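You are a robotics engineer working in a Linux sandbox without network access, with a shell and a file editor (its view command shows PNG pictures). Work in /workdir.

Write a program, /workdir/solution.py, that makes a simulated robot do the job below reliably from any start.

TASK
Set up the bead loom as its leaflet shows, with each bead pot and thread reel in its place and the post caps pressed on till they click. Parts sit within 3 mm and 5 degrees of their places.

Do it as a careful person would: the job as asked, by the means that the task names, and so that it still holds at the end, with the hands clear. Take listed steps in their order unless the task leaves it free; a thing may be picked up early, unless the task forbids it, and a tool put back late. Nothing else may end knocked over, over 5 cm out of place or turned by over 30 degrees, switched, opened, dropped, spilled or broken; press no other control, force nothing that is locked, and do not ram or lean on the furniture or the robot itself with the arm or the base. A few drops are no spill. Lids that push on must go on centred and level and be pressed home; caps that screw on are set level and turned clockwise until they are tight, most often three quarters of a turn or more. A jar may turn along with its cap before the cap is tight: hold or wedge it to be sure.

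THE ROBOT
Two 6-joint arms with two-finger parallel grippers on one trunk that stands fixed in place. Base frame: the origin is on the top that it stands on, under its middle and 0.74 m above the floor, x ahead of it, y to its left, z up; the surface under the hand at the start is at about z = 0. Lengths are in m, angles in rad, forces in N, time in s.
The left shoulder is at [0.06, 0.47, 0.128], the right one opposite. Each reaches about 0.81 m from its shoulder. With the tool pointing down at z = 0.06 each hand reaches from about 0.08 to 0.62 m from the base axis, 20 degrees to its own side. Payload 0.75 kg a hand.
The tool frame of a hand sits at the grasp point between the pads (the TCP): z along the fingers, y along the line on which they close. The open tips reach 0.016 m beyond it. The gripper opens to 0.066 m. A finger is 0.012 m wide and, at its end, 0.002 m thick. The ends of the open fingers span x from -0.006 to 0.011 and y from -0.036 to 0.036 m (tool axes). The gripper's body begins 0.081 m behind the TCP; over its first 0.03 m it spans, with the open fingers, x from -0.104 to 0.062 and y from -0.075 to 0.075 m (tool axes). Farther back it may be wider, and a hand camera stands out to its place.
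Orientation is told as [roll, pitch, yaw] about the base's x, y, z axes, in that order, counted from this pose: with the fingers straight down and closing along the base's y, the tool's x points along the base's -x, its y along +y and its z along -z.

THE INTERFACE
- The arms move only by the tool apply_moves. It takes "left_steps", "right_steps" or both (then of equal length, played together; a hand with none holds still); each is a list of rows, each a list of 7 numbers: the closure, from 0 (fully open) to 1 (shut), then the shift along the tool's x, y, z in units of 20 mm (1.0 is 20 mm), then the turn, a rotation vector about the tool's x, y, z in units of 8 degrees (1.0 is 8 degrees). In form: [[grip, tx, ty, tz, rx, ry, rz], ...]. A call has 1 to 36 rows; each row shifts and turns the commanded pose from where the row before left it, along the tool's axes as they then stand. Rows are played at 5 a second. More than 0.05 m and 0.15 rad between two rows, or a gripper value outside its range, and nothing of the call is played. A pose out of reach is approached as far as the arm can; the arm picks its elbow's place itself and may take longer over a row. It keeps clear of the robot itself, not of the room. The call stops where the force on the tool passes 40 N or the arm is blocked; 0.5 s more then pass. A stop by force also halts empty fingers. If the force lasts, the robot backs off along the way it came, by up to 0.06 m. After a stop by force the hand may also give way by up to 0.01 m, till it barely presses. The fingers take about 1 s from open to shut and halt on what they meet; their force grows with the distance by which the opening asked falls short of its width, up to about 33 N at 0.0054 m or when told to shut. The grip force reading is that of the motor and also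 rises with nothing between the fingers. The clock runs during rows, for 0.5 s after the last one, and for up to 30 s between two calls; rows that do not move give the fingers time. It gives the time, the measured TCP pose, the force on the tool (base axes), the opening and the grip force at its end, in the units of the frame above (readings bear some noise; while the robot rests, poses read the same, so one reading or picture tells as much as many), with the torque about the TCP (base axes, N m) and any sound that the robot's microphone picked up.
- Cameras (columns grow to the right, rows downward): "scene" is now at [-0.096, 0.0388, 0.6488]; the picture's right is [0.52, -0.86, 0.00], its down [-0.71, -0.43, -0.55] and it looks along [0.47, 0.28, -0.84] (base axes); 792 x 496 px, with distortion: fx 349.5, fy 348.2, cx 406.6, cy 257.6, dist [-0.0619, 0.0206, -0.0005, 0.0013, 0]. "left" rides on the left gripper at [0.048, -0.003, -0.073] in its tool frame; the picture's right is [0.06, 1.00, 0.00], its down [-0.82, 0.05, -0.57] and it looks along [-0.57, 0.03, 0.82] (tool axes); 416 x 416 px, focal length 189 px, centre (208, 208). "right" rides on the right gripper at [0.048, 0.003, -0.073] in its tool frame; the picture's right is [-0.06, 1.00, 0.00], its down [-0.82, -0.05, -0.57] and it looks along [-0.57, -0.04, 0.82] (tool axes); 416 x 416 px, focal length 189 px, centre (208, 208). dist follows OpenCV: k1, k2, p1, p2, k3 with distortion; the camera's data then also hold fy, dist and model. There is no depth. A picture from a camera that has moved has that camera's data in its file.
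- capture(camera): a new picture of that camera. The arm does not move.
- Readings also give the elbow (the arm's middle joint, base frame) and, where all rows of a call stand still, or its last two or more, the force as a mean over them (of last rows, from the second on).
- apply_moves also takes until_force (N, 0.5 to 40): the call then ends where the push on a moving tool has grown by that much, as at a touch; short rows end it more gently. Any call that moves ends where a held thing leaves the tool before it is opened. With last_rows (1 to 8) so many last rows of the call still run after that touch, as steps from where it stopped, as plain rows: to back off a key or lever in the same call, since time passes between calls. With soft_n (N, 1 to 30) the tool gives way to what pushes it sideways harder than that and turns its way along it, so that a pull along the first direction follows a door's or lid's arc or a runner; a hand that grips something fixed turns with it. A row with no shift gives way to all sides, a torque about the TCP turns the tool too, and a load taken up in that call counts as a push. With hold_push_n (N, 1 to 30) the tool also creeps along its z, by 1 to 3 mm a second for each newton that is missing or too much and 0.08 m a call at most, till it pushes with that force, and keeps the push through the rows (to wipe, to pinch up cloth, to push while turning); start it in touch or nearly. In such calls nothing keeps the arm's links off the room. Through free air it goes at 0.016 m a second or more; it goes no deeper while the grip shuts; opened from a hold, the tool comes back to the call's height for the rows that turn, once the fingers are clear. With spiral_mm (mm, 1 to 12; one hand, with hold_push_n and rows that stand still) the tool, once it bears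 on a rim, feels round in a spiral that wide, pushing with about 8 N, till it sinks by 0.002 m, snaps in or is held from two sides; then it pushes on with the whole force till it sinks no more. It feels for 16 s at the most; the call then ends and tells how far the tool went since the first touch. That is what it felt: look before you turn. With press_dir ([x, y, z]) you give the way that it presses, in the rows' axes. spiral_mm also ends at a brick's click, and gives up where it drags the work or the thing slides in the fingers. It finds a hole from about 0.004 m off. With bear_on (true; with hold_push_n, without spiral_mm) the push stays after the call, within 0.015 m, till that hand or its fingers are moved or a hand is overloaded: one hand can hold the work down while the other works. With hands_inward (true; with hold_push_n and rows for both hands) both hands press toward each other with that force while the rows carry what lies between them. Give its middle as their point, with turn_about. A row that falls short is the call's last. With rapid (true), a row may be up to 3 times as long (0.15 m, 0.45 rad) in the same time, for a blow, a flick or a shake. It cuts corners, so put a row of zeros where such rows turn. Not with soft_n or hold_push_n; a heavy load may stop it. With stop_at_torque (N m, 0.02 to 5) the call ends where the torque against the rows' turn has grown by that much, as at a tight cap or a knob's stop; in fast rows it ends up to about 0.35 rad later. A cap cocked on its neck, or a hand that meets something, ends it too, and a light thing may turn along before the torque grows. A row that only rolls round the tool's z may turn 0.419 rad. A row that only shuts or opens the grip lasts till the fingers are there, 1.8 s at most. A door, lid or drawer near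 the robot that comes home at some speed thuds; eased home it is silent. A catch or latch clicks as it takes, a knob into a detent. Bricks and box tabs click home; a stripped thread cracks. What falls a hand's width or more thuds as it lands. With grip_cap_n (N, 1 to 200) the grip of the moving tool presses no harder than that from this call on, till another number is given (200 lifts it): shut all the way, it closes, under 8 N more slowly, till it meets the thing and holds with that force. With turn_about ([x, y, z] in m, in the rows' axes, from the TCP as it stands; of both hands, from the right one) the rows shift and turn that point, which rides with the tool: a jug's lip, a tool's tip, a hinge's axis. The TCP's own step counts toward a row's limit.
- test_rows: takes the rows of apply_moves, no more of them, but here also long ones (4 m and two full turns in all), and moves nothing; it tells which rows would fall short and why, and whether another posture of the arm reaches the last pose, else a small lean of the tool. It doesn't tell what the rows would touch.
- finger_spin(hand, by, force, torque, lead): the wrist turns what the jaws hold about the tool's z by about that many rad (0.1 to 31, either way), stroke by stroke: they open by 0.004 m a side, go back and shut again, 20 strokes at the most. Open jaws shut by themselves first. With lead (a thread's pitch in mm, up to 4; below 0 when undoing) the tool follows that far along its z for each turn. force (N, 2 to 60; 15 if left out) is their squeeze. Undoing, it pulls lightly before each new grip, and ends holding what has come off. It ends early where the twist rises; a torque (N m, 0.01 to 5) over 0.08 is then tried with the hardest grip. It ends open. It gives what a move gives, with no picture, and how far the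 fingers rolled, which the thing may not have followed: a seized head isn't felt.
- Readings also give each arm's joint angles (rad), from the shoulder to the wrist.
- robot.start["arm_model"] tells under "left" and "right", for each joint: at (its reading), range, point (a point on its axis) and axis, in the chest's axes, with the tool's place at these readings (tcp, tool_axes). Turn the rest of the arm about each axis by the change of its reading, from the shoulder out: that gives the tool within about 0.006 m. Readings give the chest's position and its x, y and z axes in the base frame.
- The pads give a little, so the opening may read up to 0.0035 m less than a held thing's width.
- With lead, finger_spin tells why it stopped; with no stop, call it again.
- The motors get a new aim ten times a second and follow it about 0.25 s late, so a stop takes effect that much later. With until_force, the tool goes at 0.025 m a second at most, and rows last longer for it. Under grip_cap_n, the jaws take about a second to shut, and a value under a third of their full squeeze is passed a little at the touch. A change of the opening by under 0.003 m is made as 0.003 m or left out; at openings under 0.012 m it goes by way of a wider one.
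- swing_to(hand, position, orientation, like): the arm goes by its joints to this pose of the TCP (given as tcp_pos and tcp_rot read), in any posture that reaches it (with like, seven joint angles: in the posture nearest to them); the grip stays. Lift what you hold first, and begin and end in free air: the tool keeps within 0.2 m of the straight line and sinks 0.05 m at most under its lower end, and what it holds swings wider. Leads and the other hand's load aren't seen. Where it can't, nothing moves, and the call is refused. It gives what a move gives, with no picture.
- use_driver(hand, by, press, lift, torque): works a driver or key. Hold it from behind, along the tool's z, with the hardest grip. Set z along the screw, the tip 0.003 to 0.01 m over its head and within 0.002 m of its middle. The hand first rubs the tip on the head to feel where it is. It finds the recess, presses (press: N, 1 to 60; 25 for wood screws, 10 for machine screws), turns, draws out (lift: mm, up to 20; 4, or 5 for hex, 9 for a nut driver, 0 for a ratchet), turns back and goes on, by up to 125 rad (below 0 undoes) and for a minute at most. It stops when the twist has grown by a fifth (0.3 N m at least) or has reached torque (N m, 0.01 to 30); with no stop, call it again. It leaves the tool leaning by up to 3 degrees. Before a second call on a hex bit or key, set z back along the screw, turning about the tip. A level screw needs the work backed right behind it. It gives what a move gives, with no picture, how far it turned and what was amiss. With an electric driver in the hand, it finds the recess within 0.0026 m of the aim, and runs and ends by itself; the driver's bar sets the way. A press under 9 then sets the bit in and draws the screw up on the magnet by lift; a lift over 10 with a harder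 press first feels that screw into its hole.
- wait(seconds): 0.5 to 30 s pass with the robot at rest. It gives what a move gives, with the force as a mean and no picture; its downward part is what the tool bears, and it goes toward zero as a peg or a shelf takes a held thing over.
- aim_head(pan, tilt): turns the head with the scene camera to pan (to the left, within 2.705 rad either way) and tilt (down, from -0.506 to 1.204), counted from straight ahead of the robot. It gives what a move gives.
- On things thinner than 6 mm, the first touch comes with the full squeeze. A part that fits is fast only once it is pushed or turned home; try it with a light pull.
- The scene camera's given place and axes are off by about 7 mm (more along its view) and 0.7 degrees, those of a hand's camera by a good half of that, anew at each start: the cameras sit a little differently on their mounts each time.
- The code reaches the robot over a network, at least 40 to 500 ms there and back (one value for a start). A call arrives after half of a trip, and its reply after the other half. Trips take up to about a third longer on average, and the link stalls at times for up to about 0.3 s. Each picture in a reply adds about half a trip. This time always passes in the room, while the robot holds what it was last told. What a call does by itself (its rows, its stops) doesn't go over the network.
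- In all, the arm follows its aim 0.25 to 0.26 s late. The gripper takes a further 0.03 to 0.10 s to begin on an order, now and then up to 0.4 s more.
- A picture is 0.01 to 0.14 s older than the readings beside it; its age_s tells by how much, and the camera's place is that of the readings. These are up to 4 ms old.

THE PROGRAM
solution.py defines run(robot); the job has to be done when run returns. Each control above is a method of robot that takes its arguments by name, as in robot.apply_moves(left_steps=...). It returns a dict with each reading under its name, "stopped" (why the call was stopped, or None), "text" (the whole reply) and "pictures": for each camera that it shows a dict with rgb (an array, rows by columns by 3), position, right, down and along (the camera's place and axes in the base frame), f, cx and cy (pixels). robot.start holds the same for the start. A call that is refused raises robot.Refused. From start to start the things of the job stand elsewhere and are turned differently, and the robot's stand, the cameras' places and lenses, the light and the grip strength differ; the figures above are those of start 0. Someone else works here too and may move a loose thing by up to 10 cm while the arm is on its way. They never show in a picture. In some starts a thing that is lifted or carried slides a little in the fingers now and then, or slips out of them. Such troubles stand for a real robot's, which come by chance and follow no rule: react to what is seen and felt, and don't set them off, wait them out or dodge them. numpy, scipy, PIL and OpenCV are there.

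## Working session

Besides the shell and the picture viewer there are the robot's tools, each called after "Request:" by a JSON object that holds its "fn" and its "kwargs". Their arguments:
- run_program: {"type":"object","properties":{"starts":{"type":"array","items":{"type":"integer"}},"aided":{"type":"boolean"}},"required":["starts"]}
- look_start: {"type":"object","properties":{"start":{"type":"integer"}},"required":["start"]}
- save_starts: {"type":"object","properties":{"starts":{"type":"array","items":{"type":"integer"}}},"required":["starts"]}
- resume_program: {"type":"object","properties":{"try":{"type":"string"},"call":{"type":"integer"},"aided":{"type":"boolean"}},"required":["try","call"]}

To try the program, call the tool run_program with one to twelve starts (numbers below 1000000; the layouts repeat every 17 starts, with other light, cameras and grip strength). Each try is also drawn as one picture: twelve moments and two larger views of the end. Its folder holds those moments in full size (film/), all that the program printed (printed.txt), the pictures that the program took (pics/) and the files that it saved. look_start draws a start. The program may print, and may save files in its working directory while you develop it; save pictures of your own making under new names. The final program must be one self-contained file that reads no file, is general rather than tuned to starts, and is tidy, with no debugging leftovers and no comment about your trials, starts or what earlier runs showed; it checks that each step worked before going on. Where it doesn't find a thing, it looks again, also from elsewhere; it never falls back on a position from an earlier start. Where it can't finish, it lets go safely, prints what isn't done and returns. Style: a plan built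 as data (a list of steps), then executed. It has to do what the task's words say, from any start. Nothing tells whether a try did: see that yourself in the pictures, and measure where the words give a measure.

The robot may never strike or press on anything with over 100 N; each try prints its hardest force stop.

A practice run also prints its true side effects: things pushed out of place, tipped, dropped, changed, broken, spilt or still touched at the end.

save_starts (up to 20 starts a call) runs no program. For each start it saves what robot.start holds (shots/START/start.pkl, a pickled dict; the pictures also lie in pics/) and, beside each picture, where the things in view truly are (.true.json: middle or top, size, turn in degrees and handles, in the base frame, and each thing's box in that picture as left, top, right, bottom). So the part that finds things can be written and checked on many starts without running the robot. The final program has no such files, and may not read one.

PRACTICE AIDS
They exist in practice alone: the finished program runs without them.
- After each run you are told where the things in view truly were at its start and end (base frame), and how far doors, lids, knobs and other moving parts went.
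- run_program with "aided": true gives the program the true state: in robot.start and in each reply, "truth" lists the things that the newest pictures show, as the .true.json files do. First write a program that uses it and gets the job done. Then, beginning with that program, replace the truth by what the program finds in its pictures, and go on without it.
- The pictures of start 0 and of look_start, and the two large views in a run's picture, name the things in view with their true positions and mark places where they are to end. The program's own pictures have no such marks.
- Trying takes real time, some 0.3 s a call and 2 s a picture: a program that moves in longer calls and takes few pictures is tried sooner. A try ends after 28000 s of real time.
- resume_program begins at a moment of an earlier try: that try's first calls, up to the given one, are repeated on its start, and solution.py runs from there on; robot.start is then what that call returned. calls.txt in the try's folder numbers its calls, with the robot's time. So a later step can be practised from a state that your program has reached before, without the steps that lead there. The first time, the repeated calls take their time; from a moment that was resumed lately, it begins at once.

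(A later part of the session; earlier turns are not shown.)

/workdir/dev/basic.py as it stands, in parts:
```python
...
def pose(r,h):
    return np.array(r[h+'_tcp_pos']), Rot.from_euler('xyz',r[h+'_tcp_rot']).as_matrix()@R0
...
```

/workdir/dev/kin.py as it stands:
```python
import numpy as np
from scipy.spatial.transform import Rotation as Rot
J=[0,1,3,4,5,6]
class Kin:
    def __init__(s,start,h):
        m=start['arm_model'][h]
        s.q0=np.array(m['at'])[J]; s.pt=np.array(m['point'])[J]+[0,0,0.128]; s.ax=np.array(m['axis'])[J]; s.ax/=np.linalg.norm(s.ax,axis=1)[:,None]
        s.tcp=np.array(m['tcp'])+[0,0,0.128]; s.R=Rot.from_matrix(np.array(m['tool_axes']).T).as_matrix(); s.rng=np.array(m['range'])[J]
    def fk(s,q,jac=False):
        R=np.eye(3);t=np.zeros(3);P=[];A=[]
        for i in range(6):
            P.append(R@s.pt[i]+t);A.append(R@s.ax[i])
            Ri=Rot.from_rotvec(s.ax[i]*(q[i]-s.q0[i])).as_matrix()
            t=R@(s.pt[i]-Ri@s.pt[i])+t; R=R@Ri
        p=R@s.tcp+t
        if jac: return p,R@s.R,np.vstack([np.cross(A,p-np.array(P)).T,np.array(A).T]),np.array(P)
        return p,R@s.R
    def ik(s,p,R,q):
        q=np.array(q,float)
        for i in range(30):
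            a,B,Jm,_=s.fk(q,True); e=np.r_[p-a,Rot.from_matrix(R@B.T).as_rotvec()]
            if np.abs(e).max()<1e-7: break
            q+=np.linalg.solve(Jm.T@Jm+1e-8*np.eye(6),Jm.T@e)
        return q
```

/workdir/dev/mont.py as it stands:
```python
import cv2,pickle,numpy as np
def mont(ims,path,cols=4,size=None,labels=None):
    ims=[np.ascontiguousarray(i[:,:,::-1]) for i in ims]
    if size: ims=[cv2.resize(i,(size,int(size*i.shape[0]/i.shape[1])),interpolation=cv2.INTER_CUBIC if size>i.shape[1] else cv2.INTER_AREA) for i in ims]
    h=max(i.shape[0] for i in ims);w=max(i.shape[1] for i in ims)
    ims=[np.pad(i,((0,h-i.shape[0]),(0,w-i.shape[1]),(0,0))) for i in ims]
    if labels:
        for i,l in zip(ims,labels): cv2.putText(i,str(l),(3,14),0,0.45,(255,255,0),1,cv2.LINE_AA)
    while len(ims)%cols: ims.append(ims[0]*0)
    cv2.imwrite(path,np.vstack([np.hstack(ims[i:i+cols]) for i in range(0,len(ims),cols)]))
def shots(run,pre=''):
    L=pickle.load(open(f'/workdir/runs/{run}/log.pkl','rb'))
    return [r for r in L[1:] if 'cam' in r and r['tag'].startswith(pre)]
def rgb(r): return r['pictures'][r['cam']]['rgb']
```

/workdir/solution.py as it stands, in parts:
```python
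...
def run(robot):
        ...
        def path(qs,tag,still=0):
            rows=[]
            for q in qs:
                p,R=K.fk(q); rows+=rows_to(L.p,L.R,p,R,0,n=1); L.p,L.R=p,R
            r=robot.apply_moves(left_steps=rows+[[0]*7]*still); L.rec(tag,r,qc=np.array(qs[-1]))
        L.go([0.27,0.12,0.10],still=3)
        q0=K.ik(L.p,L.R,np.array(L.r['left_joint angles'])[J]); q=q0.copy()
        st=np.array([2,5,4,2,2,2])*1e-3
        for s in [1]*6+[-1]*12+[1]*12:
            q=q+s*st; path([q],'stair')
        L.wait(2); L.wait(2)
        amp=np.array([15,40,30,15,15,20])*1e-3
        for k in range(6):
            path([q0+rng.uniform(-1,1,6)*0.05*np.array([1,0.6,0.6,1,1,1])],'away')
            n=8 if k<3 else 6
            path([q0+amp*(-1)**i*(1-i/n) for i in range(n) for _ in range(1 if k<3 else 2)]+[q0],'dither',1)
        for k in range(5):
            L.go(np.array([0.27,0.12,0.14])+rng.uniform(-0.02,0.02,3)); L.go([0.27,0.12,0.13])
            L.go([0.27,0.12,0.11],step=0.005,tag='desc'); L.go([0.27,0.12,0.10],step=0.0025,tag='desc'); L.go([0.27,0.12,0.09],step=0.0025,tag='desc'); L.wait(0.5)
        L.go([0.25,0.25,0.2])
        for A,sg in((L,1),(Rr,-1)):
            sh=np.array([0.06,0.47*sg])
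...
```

```bash
cd /workdir; python3 -c "
import sys; sys.path.insert(0,'dev')
from basic import *; from kin import *
np.set_printoptions(precision=1,suppress=True,linewidth=200)
for st in (4,10):
  L=pickle.load(open(f'runs/007_start{st}/log.pkl','rb'))
  K=Kin(L[0],'left'); q0=None
  for r in L[4:]:
    if r['tag']=='finger' or r['tag']=='grip': break
    q=np.array(r['left_joint angles'])[J]; p,R=pose(r,'left')
    qm=K.ik(p,R,q); qc=K.ik(r['cmd_p'],r['cmd_R'],q)
    if q0 is None: q0=qc
    if r['tag'] in('stair',) and st==4: print('st',((qc-q0)*1000).round(),'->',((qm-q0)*1000).round(1),r['left_contact_force'])
    elif r['tag'] in('dither','desc','wait'): print(r['tag'],((qm-qc)*1000).round(),'dp',(p-r['cmd_p'])*1000)
"
```

```text
st [0. 0. 0. 0. 0. 0.] -> [-5.9  0.3  9.9 -1.   1.9 -7.3] [-3.3, 6.5, -1.7]
st [2. 5. 4. 2. 2. 2.] -> [-0.8  7.8  8.1  0.1  3.2 -1.6] [-1.1, 4.2, 0.2]
st [ 4. 10.  8.  4.  4.  4.] -> [ 3.1 10.9  9.4 -1.3  4.   0.8] [-0.5, 1.2, 1.6]
st [ 6. 15. 12.  6.  6.  6.] -> [ 3.3 17.2  9.4  2.8  9.2  4.5] [-0.8, 1.0, 1.2]
st [ 8. 20. 16.  8.  8.  8.] -> [ 3.  25.2  9.8  8.9 11.1  6.1] [0.3, -1.0, 2.2]
st [10. 25. 20. 10. 10. 10.] -> [ 9.9 29.2 17.1  8.7 10.  11.9] [0.2, 0.5, 2.4]
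st [ 8. 20. 16.  8.  8.  8.] -> [10.3 30.2 17.1  9.  10.9 12.1] [-1.5, 2.0, -0.5]
st [ 6. 15. 12.  6.  6.  6.] -> [ 8.6 30.2 16.7  8.9 11.3 10.6] [-1.5, 2.6, 0.7]
st [ 4. 10.  8.  4.  4.  4.] -> [ 7.8 29.9 14.   3.2  8.1  6.7] [-2.9, 4.3, -2.1]
st [2. 5. 4. 2. 2. 2.] -> [ 2.3 28.9 12.1  4.7  8.7  0.8] [0.0, 0.9, -1.6]
st [ 0.  0. -0. -0.  0.  0.] -> [ 3.5 29.3 11.3  1.9  4.4  2.9] [-1.1, 1.0, -2.3]
st [-2. -5. -4. -2. -2. -2.] -> [-4.  27.8 10.5  2.8  0.6 -4.8] [-0.3, 0.9, -3.1]
st [ -4. -10.  -8.  -4.  -4.  -4.] -> [-4.  28.   7.1 -3.   1.4 -4.8] [-0.2, 0.6, -3.0]
st [ -6. -15. -12.  -6.  -6.  -6.] -> [-4.6 19.   3.4 -7.4 -1.5 -4.7] [0.3, -0.7, -3.1]
st [ -8. -20. -16.  -8.  -8.  -8.] -> [-7.3 13.6  1.1 -6.7 -4.  -9.7] [-0.4, -0.6, -3.5]
st [-10. -25. -20. -10. -10. -10.] -> [ -9.1   8.2  -4.  -10.  -10.3 -10.2] [0.2, -2.5, -2.6]
st [-12. -30. -24. -12. -12. -12.] -> [-11.    5.5  -5.  -11.9 -12.4 -11.4] [-0.3, -0.8, -3.9]
st [-14. -35. -28. -14. -14. -14.] -> [-13.8  -0.2  -9.1 -13.5 -15.5 -13.6] [1.5, -2.1, -3.0]
st [-12. -30. -24. -12. -12. -12.] -> [-13.8  -1.3  -9.3 -13.3 -13.3 -13.7] [-1.6, 1.7, -3.9]
st [-10. -25. -20. -10. -10. -10.] -> [-13.2  -2.3  -8.9 -13.5 -13.6 -13.1] [1.1, -0.8, -0.8]
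st [ -8. -20. -16.  -8.  -8.  -8.] -> [-12.4  -1.4 -10.3 -11.  -10.4 -13.2] [-0.2, 0.4, -0.4]
st [ -6. -15. -12.  -6.  -6.  -6.] -> [-11.1  -1.8  -9.3  -7.5  -9.3 -13.1] [0.8, -1.0, 0.1]
st [ -4. -10.  -8.  -4.  -4.  -4.] -> [ -7.3  -2.3  -8.3  -7.8  -3.8 -11.2] [1.5, -1.7, 1.2]
st [-2. -5. -4. -2. -2. -2.] -> [-7.1 -2.3 -6.2 -1.7 -0.6 -6.2] [0.2, -0.3, 1.6]
st [ 0.  0. -0. -0.  0.  0.] -> [-1.7  0.  -0.5 -2.6  0.7 -2.5] [0.4, 1.0, 2.5]
st [2. 5. 4. 2. 2. 2.] -> [-0.6  5.3  2.9  1.1  2.6 -0.8] [0.5, -0.3, 2.2]
st [ 4. 10.  8.  4.  4.  4.] -> [3.8 9.8 6.5 2.5 3.4 3.1] [1.2, -0.8, 2.8]
st [ 6. 15. 12.  6.  6.  6.] -> [ 4.2 16.4 10.2  6.8  6.7  4. ] [0.4, -0.5, 2.4]
st [ 8. 20. 16.  8.  8.  8.] -> [ 8.3 17.3 14.6  5.9  8.6  8.4] [1.2, -0.4, 3.2]
st [10. 25. 20. 10. 10. 10.] -> [ 8.4 26.  17.8 10.2  9.3  9. ] [0.0, 0.4, 2.0]
wait [-2.  2. -1.  1.  0. -2.] dp [ 0.5  0.1 -0.5]
wait [-1.  2.  0.  1.  1. -1.] dp [ 0.   0.4 -0.8]
wait [-2.  4.  1. -3. -0.  3.] dp [ 0.8  1.  -1.7]
wait [-2.  5.  1. -3.  1.  1.] dp [ 0.6  1.2 -2. ]
```

```bash
cd /workdir; sed -i 's/amp=np.array(\[15,40,30,15,15,20\])\*1e-3/amp=np.array([12,30,20,10,-12,12])*1e-3/; s/for s in \[1\]\*6+\[-1\]\*12+\[1\]\*12:/for s in []:/; s/rng.uniform(-1,1,6)\*0.05/rng.uniform(-1,1,6)*0.04/' solution.py
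```

```text
(no output)
```

Request:
{"fn": "run_program", "kwargs": {"starts": [4,10,13], "aided": true}}

```text
start 4: the program ran to its end; ended at 190 s after 111 calls; force stops 0; side effects: none; picture: runs/008_start4/film.png
truly, at the start (base frame, m): loom base middle [0.258, 0.096, 0.024], turned -87.0 degrees; slotted post middle [0.456, 0.057, 0.032], turned -163.0 degrees; slotted post middle [0.081, 0.136, 0.032], turned -5.0 degrees; slotted post middle [0.413, 0.161, 0.032], turned -74.0 degrees; slotted post middle [0.149, 0.292, 0.032], turned -169.0 degrees; warp roller middle [0.431, 0.398, 0.012], turned -6.0 degrees; warp comb middle [0.05, 0.263, 0.03], turned 4.0 degrees; warp roller middle [0.553, -0.226, 0.012], turned 163.0 degrees; warp comb middle [0.322, 0.37, 0.03], turned 163.0 degrees; red bead pot middle [0.207, -0.241, 0.014], turned -92.0 degrees; white bead pot middle [0.288, -0.148, 0.014], turned 93.0 degrees; blue bead pot middle [0.385, 0.037, 0.014], turned -90.0 degrees; black thread reel middle [0.435, -0.047, 0.019], turned -3.0 degrees; yellow thread reel middle [0.441, 0.213, 0.019], turned 31.0 degrees; post cap middle [0.436, -0.132, 0.008], turned 87.0 degrees; post cap middle [0.107, -0.248, 0.008], turned -48.0 degrees
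truly, at the end (base frame, m): loom base middle [0.258, 0.096, 0.024], turned -87.0 degrees; slotted post middle [0.456, 0.057, 0.032], turned -163.0 degrees; slotted post middle [0.081, 0.136, 0.032], turned -5.0 degrees; slotted post middle [0.413, 0.161, 0.032], turned -74.0 degrees; slotted post middle [0.149, 0.292, 0.032], turned -169.0 degrees; warp roller middle [0.431, 0.398, 0.012], turned -6.0 degrees; warp comb middle [0.05, 0.263, 0.03], turned 4.0 degrees; warp roller middle [0.553, -0.226, 0.012], turned 163.0 degrees; warp comb middle [0.322, 0.37, 0.03], turned 163.0 degrees; red bead pot middle [0.207, -0.241, 0.014], turned -92.0 degrees; white bead pot middle [0.288, -0.148, 0.014], turned 93.0 degrees; blue bead pot middle [0.385, 0.037, 0.014], turned -90.0 degrees; black thread reel middle [0.435, -0.047, 0.019], turned -3.0 degrees; yellow thread reel middle [0.441, 0.213, 0.019], turned 31.0 degrees; post cap middle [0.436, -0.132, 0.008], turned 87.0 degrees; post cap middle [0.107, -0.248, 0.008], turned -48.0 degrees

start 10: the program ran to its end; ended at 170 s after 116 calls; force stops 0; side effects: none; picture: runs/008_start10/film.png
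truly, at the start (base frame, m): loom base middle [0.267, 0.113, 0.024], turned -90.0 degrees; slotted post middle [0.305, 0.389, 0.032], turned -150.0 degrees; slotted post middle [0.096, 0.303, 0.032], turned -122.0 degrees; slotted post middle [0.407, 0.376, 0.032], turned 120.0 degrees; slotted post middle [0.225, 0.366, 0.032], turned -3.0 degrees; warp roller middle [0.409, 0.243, 0.012], turned 32.0 degrees; warp comb middle [0.294, 0.501, 0.03], turned 91.0 degrees; warp roller middle [0.389, 0.08, 0.012], turned -2.0 degrees; warp comb middle [0.468, 0.489, 0.03], turned 68.0 degrees; red bead pot middle [0.486, -0.173, 0.014], turned -139.0 degrees; white bead pot middle [0.278, -0.126, 0.014], turned -28.0 degrees; blue bead pot middle [0.071, -0.12, 0.014], turned -165.0 degrees; black thread reel middle [0.422, -0.099, 0.019], turned -76.0 degrees; yellow thread reel middle [0.142, 0.169, 0.019], turned -153.0 degrees; post cap middle [0.455, 0.056, 0.008], turned 1.0 degrees; post cap middle [0.219, -0.204, 0.008], turned -149.0 degrees
truly, at the end (base frame, m): loom base middle [0.267, 0.113, 0.024], turned -90.0 degrees; slotted post middle [0.305, 0.389, 0.032], turned -150.0 degrees; slotted post middle [0.096, 0.303, 0.032], turned -122.0 degrees; slotted post middle [0.407, 0.376, 0.032], turned 120.0 degrees; slotted post middle [0.225, 0.366, 0.032], turned -3.0 degrees; warp roller middle [0.409, 0.243, 0.012], turned 32.0 degrees; warp comb middle [0.294, 0.501, 0.03], turned 91.0 degrees; warp roller middle [0.389, 0.08, 0.012], turned -2.0 degrees; warp comb middle [0.468, 0.489, 0.03], turned 68.0 degrees; red bead pot middle [0.486, -0.173, 0.014], turned -139.0 degrees; white bead pot middle [0.278, -0.126, 0.014], turned -28.0 degrees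; blue bead pot middle [0.071, -0.12, 0.014], turned -165.0 degrees; black thread reel middle [0.422, -0.099, 0.019], turned -76.0 degrees; yellow thread reel middle [0.142, 0.169, 0.019], turned -153.0 degrees; post cap middle [0.455, 0.056, 0.008], turned 1.0 degrees; post cap middle [0.219, -0.204, 0.008], turned -149.0 degrees

start 13: the program ran to its end; ended at 167 s after 116 calls; force stops 0; side effects: none; picture: runs/008_start13/film.png
truly, at the start (base frame, m): loom base middle [0.279, 0.159, 0.024], turned -92.0 degrees; slotted post middle [0.476, 0.369, 0.032], turned 20.0 degrees; slotted post middle [0.026, 0.276, 0.032], turned -141.0 degrees; slotted post middle [0.06, 0.199, 0.032], turned -99.0 degrees; slotted post middle [0.314, 0.465, 0.032], turned 94.0 degrees; warp roller middle [0.425, 0.226, 0.012], turned -4.0 degrees; warp comb middle [0.252, 0.546, 0.03], turned -83.0 degrees; warp roller middle [0.385, 0.035, 0.012], turned 0.0 degrees; warp comb middle [0.434, 0.461, 0.03], turned -159.0 degrees; red bead pot middle [0.061, -0.111, 0.014], turned 28.0 degrees; white bead pot middle [0.263, -0.145, 0.014], turned 72.0 degrees; blue bead pot middle [0.344, -0.111, 0.014], turned 123.0 degrees; black thread reel middle [0.195, -0.048, 0.019], turned 27.0 degrees; yellow thread reel middle [0.43, 0.037, 0.019], turned 78.0 degrees; post cap middle [0.205, -0.108, 0.008], turned 4.0 degrees; post cap middle [0.416, -0.154, 0.008], turned -51.0 degrees
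truly, at the end (base frame, m): loom base middle [0.279, 0.159, 0.024], turned -92.0 degrees; slotted post middle [0.476, 0.369, 0.032], turned 20.0 degrees; slotted post middle [0.026, 0.276, 0.032], turned -141.0 degrees; slotted post middle [0.06, 0.199, 0.032], turned -99.0 degrees; slotted post middle [0.314, 0.465, 0.032], turned 94.0 degrees; warp roller middle [0.425, 0.226, 0.012], turned -4.0 degrees; warp comb middle [0.252, 0.546, 0.03], turned -83.0 degrees; warp roller middle [0.385, 0.035, 0.012], turned 0.0 degrees; warp comb middle [0.434, 0.461, 0.03], turned -159.0 degrees; red bead pot middle [0.061, -0.111, 0.014], turned 28.0 degrees; white bead pot middle [0.263, -0.145, 0.014], turned 72.0 degrees; blue bead pot middle [0.344, -0.111, 0.014], turned 123.0 degrees; black thread reel middle [0.195, -0.048, 0.019], turned 27.0 degrees; yellow thread reel middle [0.43, 0.037, 0.019], turned 78.0 degrees; post cap middle [0.205, -0.108, 0.008], turned 4.0 degrees; post cap middle [0.416, -0.154, 0.008], turned -51.0 degrees
```

```bash
cd /workdir; python3 -c "
import sys; sys.path.insert(0,'dev')
from basic import *; from kin import *
np.set_printoptions(precision=1,suppress=True,linewidth=200)
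for st in (4,10):
  L=pickle.load(open(f'runs/008_start{st}/log.pkl','rb'))
  K=Kin(L[0],'left'); line=''
  for r in L[6:]:
    if r['tag']=='finger' or r['tag']=='grip': break
    q=np.array(r['left_joint angles'])[J]; p,R=pose(r,'left')
    qm=K.ik(p,R,q); qc=K.ik(r['cmd_p'],r['cmd_R'],q)
    if r['tag'] in('dither',): print(r['tag'],((qm-qc)*1000).round(),'dp',(p-r['cmd_p'])*1000)
    if r['tag'] in('desc','wait'): line+=str((p-r['cmd_p'])*1000)
    if r['tag']=='wait': print(line,((qm-qc)*1000).round()); line=''
"
```

```text
dither [ 3. 15.  4. -2.  3.  2.] dp [-1.7  1.5 -7.1]
dither [ 2. 22.  5. -1.  4.  1.] dp [ -2.3   2.3 -10.4]
dither [ 2. 16. -0.  0.  0. -0.] dp [-0.8 -0.  -6.6]
dither [ 2. 17.  7.  3. -2.  2.] dp [-2.5  1.4 -9.1]
dither [ 1. 19.  5.  0.  1.  4.] dp [-1.7  1.8 -9. ]
dither [ 0. 17.  0.  3.  2. -2.] dp [-1.   0.5 -7. ]
[0.1 0.3 1.4][-0.6  0.4 -0.2][ 0.  -0.3  0.1][ 0.   0.  -0.3] [-1.  1. -1.  2.  1. -2.]
[-1.4 -0.7 -0.4][-1.3 -1.1 -0.1][-1.9  0.   0.4][-1.9  0.2  0. ] [ 3. -2.  4.  2.  1.  1.]
[ 0.3  0.1 -6.3][ 0.   0.3 -2.2][-0.3  0.5  0.7][-0.4  0.8 -1. ] [-1.  1.  2.  3.  2. -4.]
[ 0.3  0.2 -2.8][0.  0.3 0.7][-0.3  0.6  0. ][-0.4  0.8 -0.4] [-1. -1.  2.  3.  1. -3.]
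[-0.7 -0.3  0.7][ 0.  -0.4 -0.1][-0.2 -0.4 -0.2][-0.3 -0.3 -0.7] [-0.  2. -1.  2.  0. -1.]
dither [ 2. 15.  4. -0.  2.  3.] dp [-1.6  1.4 -7.3]
dither [ 0. 21.  5.  1.  2. -1.] dp [ -1.5   2.2 -10.1]
dither [-1. 16.  4.  1.  1. -1.] dp [-1.   1.8 -7.6]
dither [-0. 18. 11. -2. -2.  3.] dp [ -1.4   3.3 -10.3]
dither [ 1. 20.  1. -1.  4.  2.] dp [-1.2  1.6 -8.7]
dither [ 1. 17.  4.  1.  2.  4.] dp [-1.8  1.4 -8.2]
[ 0.4  1.6 -0.6][0.7 0.2 0.1][ 0.1 -0.2  0. ][ 0.   0.  -0.4] [-0.  3. -4.  1.  5.  2.]
[ 0.  -1.   0.1][-0.4 -0.3 -0.3][-0.1 -0.1 -0.3][-0.2  0.1 -0.6] [-0.  3. -3.  1.  4.  3.]
[-0.2 -0.2 -6.3][-0.1 -0.1 -2.1][-0.2  0.3 -0.3][-0.3  0.5 -0.7] [-0.  3. -2.  1.  6.  2.]
[ 0.4  1.  -6.2][ 0.7  0.6 -1.8][0.2 0.8 0.1][ 0.4  0.8 -1.1] [-2.  4. -2.  1.  5.  0.]
[-1.3 -0.1  0.7][-0.3  0.2  0. ][-0.1 -0.2 -0.2][-0.2 -0.1 -0.5] [ 0.  5. -5.  1.  7.  3.]
```

```bash
cd /workdir
python3 -c "
import sys; sys.path.insert(0,'dev')
from mont import *
S=shots('008_start10','finger')
print([(r['hand'],r[r['hand']+'_width']) for r in S])
g=lambda i:(255*(i/255.)**0.6).astype(np.uint8)
ims=[]
for r in (S[0],S[3]):
    im=cv2.resize(g(rgb(r))[130:],None,fx=2.1,fy=2.1,interpolation=cv2.INTER_CUBIC)
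    for k in range(0,416,50):
        cv2.putText(im,str(k),(int(k*2.1),12),0,0.4,(0,255,255)); cv2.line(im,(int(k*2.1),0),(int(k*2.1),8),(0,255,255))
        if k>130: cv2.putText(im,str(k),(8,int((k-130)*2.1)),0,0.4,(0,255,255)); cv2.line(im,(0,int((k-130)*2.1)),(8,int((k-130)*2.1)),(0,255,255))
    ims.append(im)
mont(ims,'tmp/a.png',2)
A=shots('008_start10','part')+shots('008_start13','part')
S=[r for r in A if 'pot' in r['tag']][1::2][:3]+[r for r in A if 'cap' in r['tag']][1::2][:2]+[r for r in A if 'reel' in r['tag']][1::2][:3]
mont([rgb(r)[75:215,140:280] for r in S],'tmp/b.png',4,400,[r['tag'] for r in S])
"
```

```text
[('left', 0.066), ('left', 0.043), ('left', 0.02), ('left', 0.0), ('right', 0.066), ('right', 0.043), ('right', 0.02), ('right', 0.0)]
```

View /workdir/tmp/a.png

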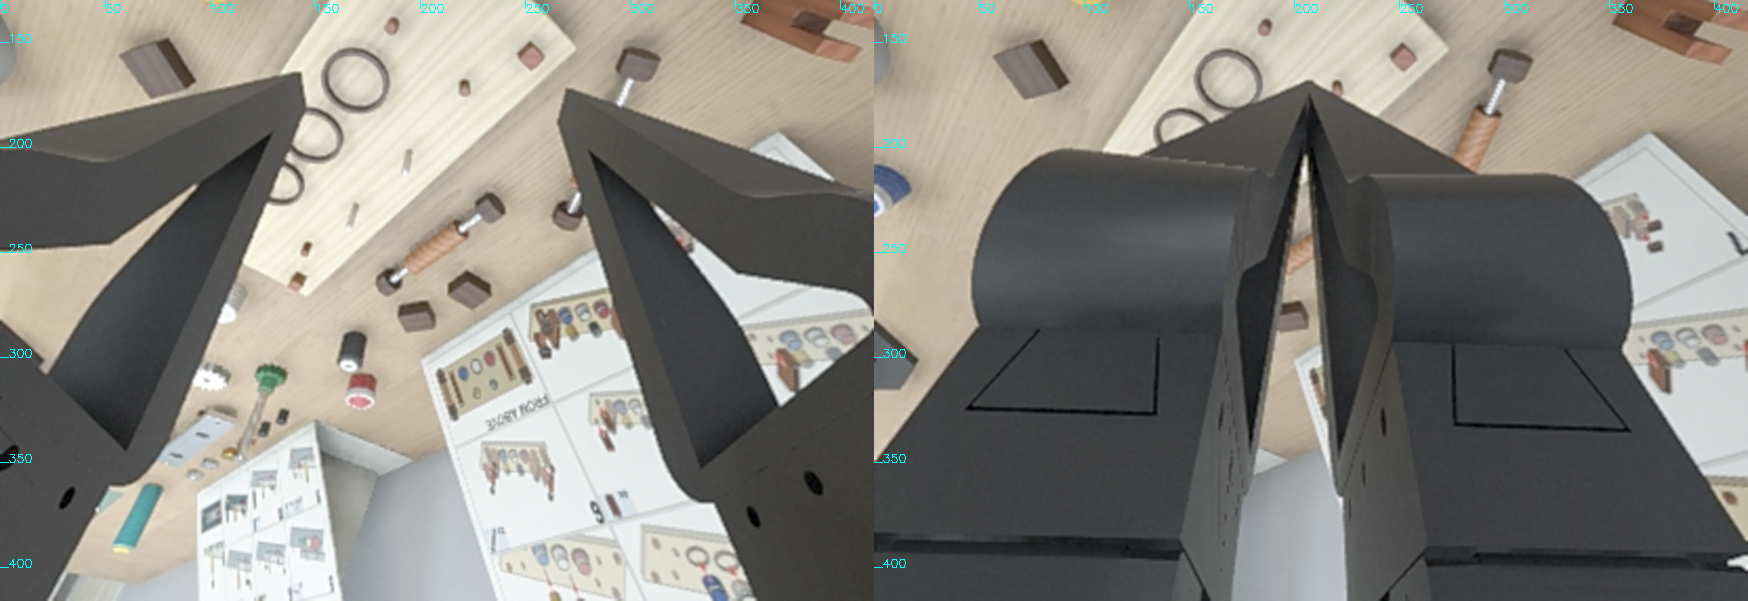

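View /workdir/tmp/b.png

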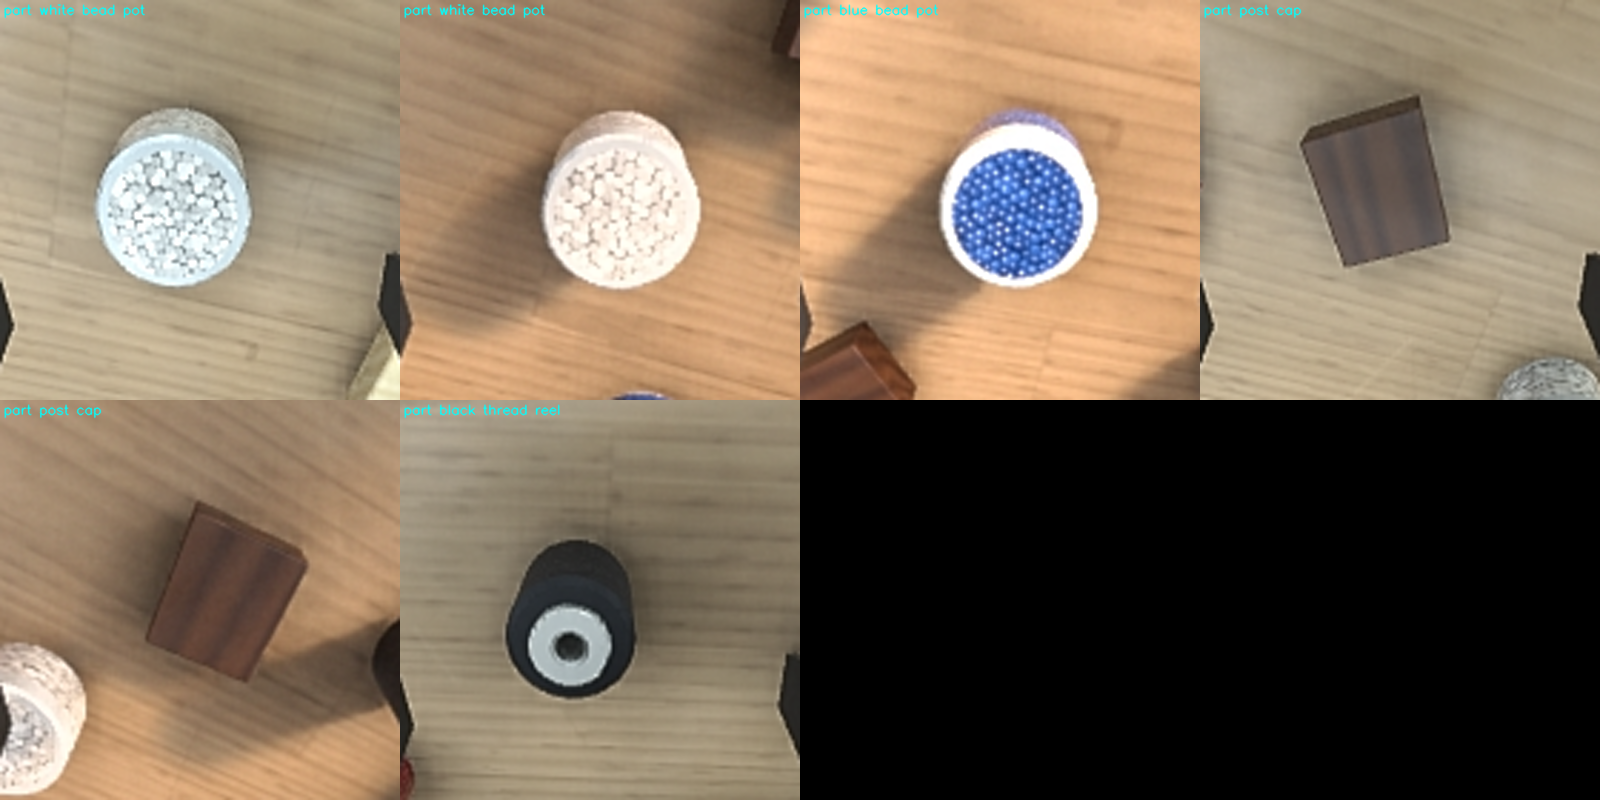

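```bash
cd /workdir; ls; ls src dev runs; wc -l src/* dev/*.py
```

```text
dev
pics
runs
shots
solution.py
src
start0
tmp
dev:
__pycache__
basic.py
kin.py
load.py
mont.py
shapefit.py
t1.py
t2.py
t3.py

runs:
002_start2
003_start2
004_start11
004_start2
004_start5
005_start14
005_start9
006_start9
007_start10
007_start13
007_start4
008_start10
008_start13
008_start4

src:
a_geometry.py
b_shapes.py
c_vision.py
  138 src/a_geometry.py
   31 src/b_shapes.py
  250 src/c_vision.py
   36 dev/basic.py
   24 dev/kin.py
   17 dev/load.py
   14 dev/mont.py
   33 dev/shapefit.py
   17 dev/t1.py
   11 dev/t2.py
   29 dev/t3.py
  600 total
```

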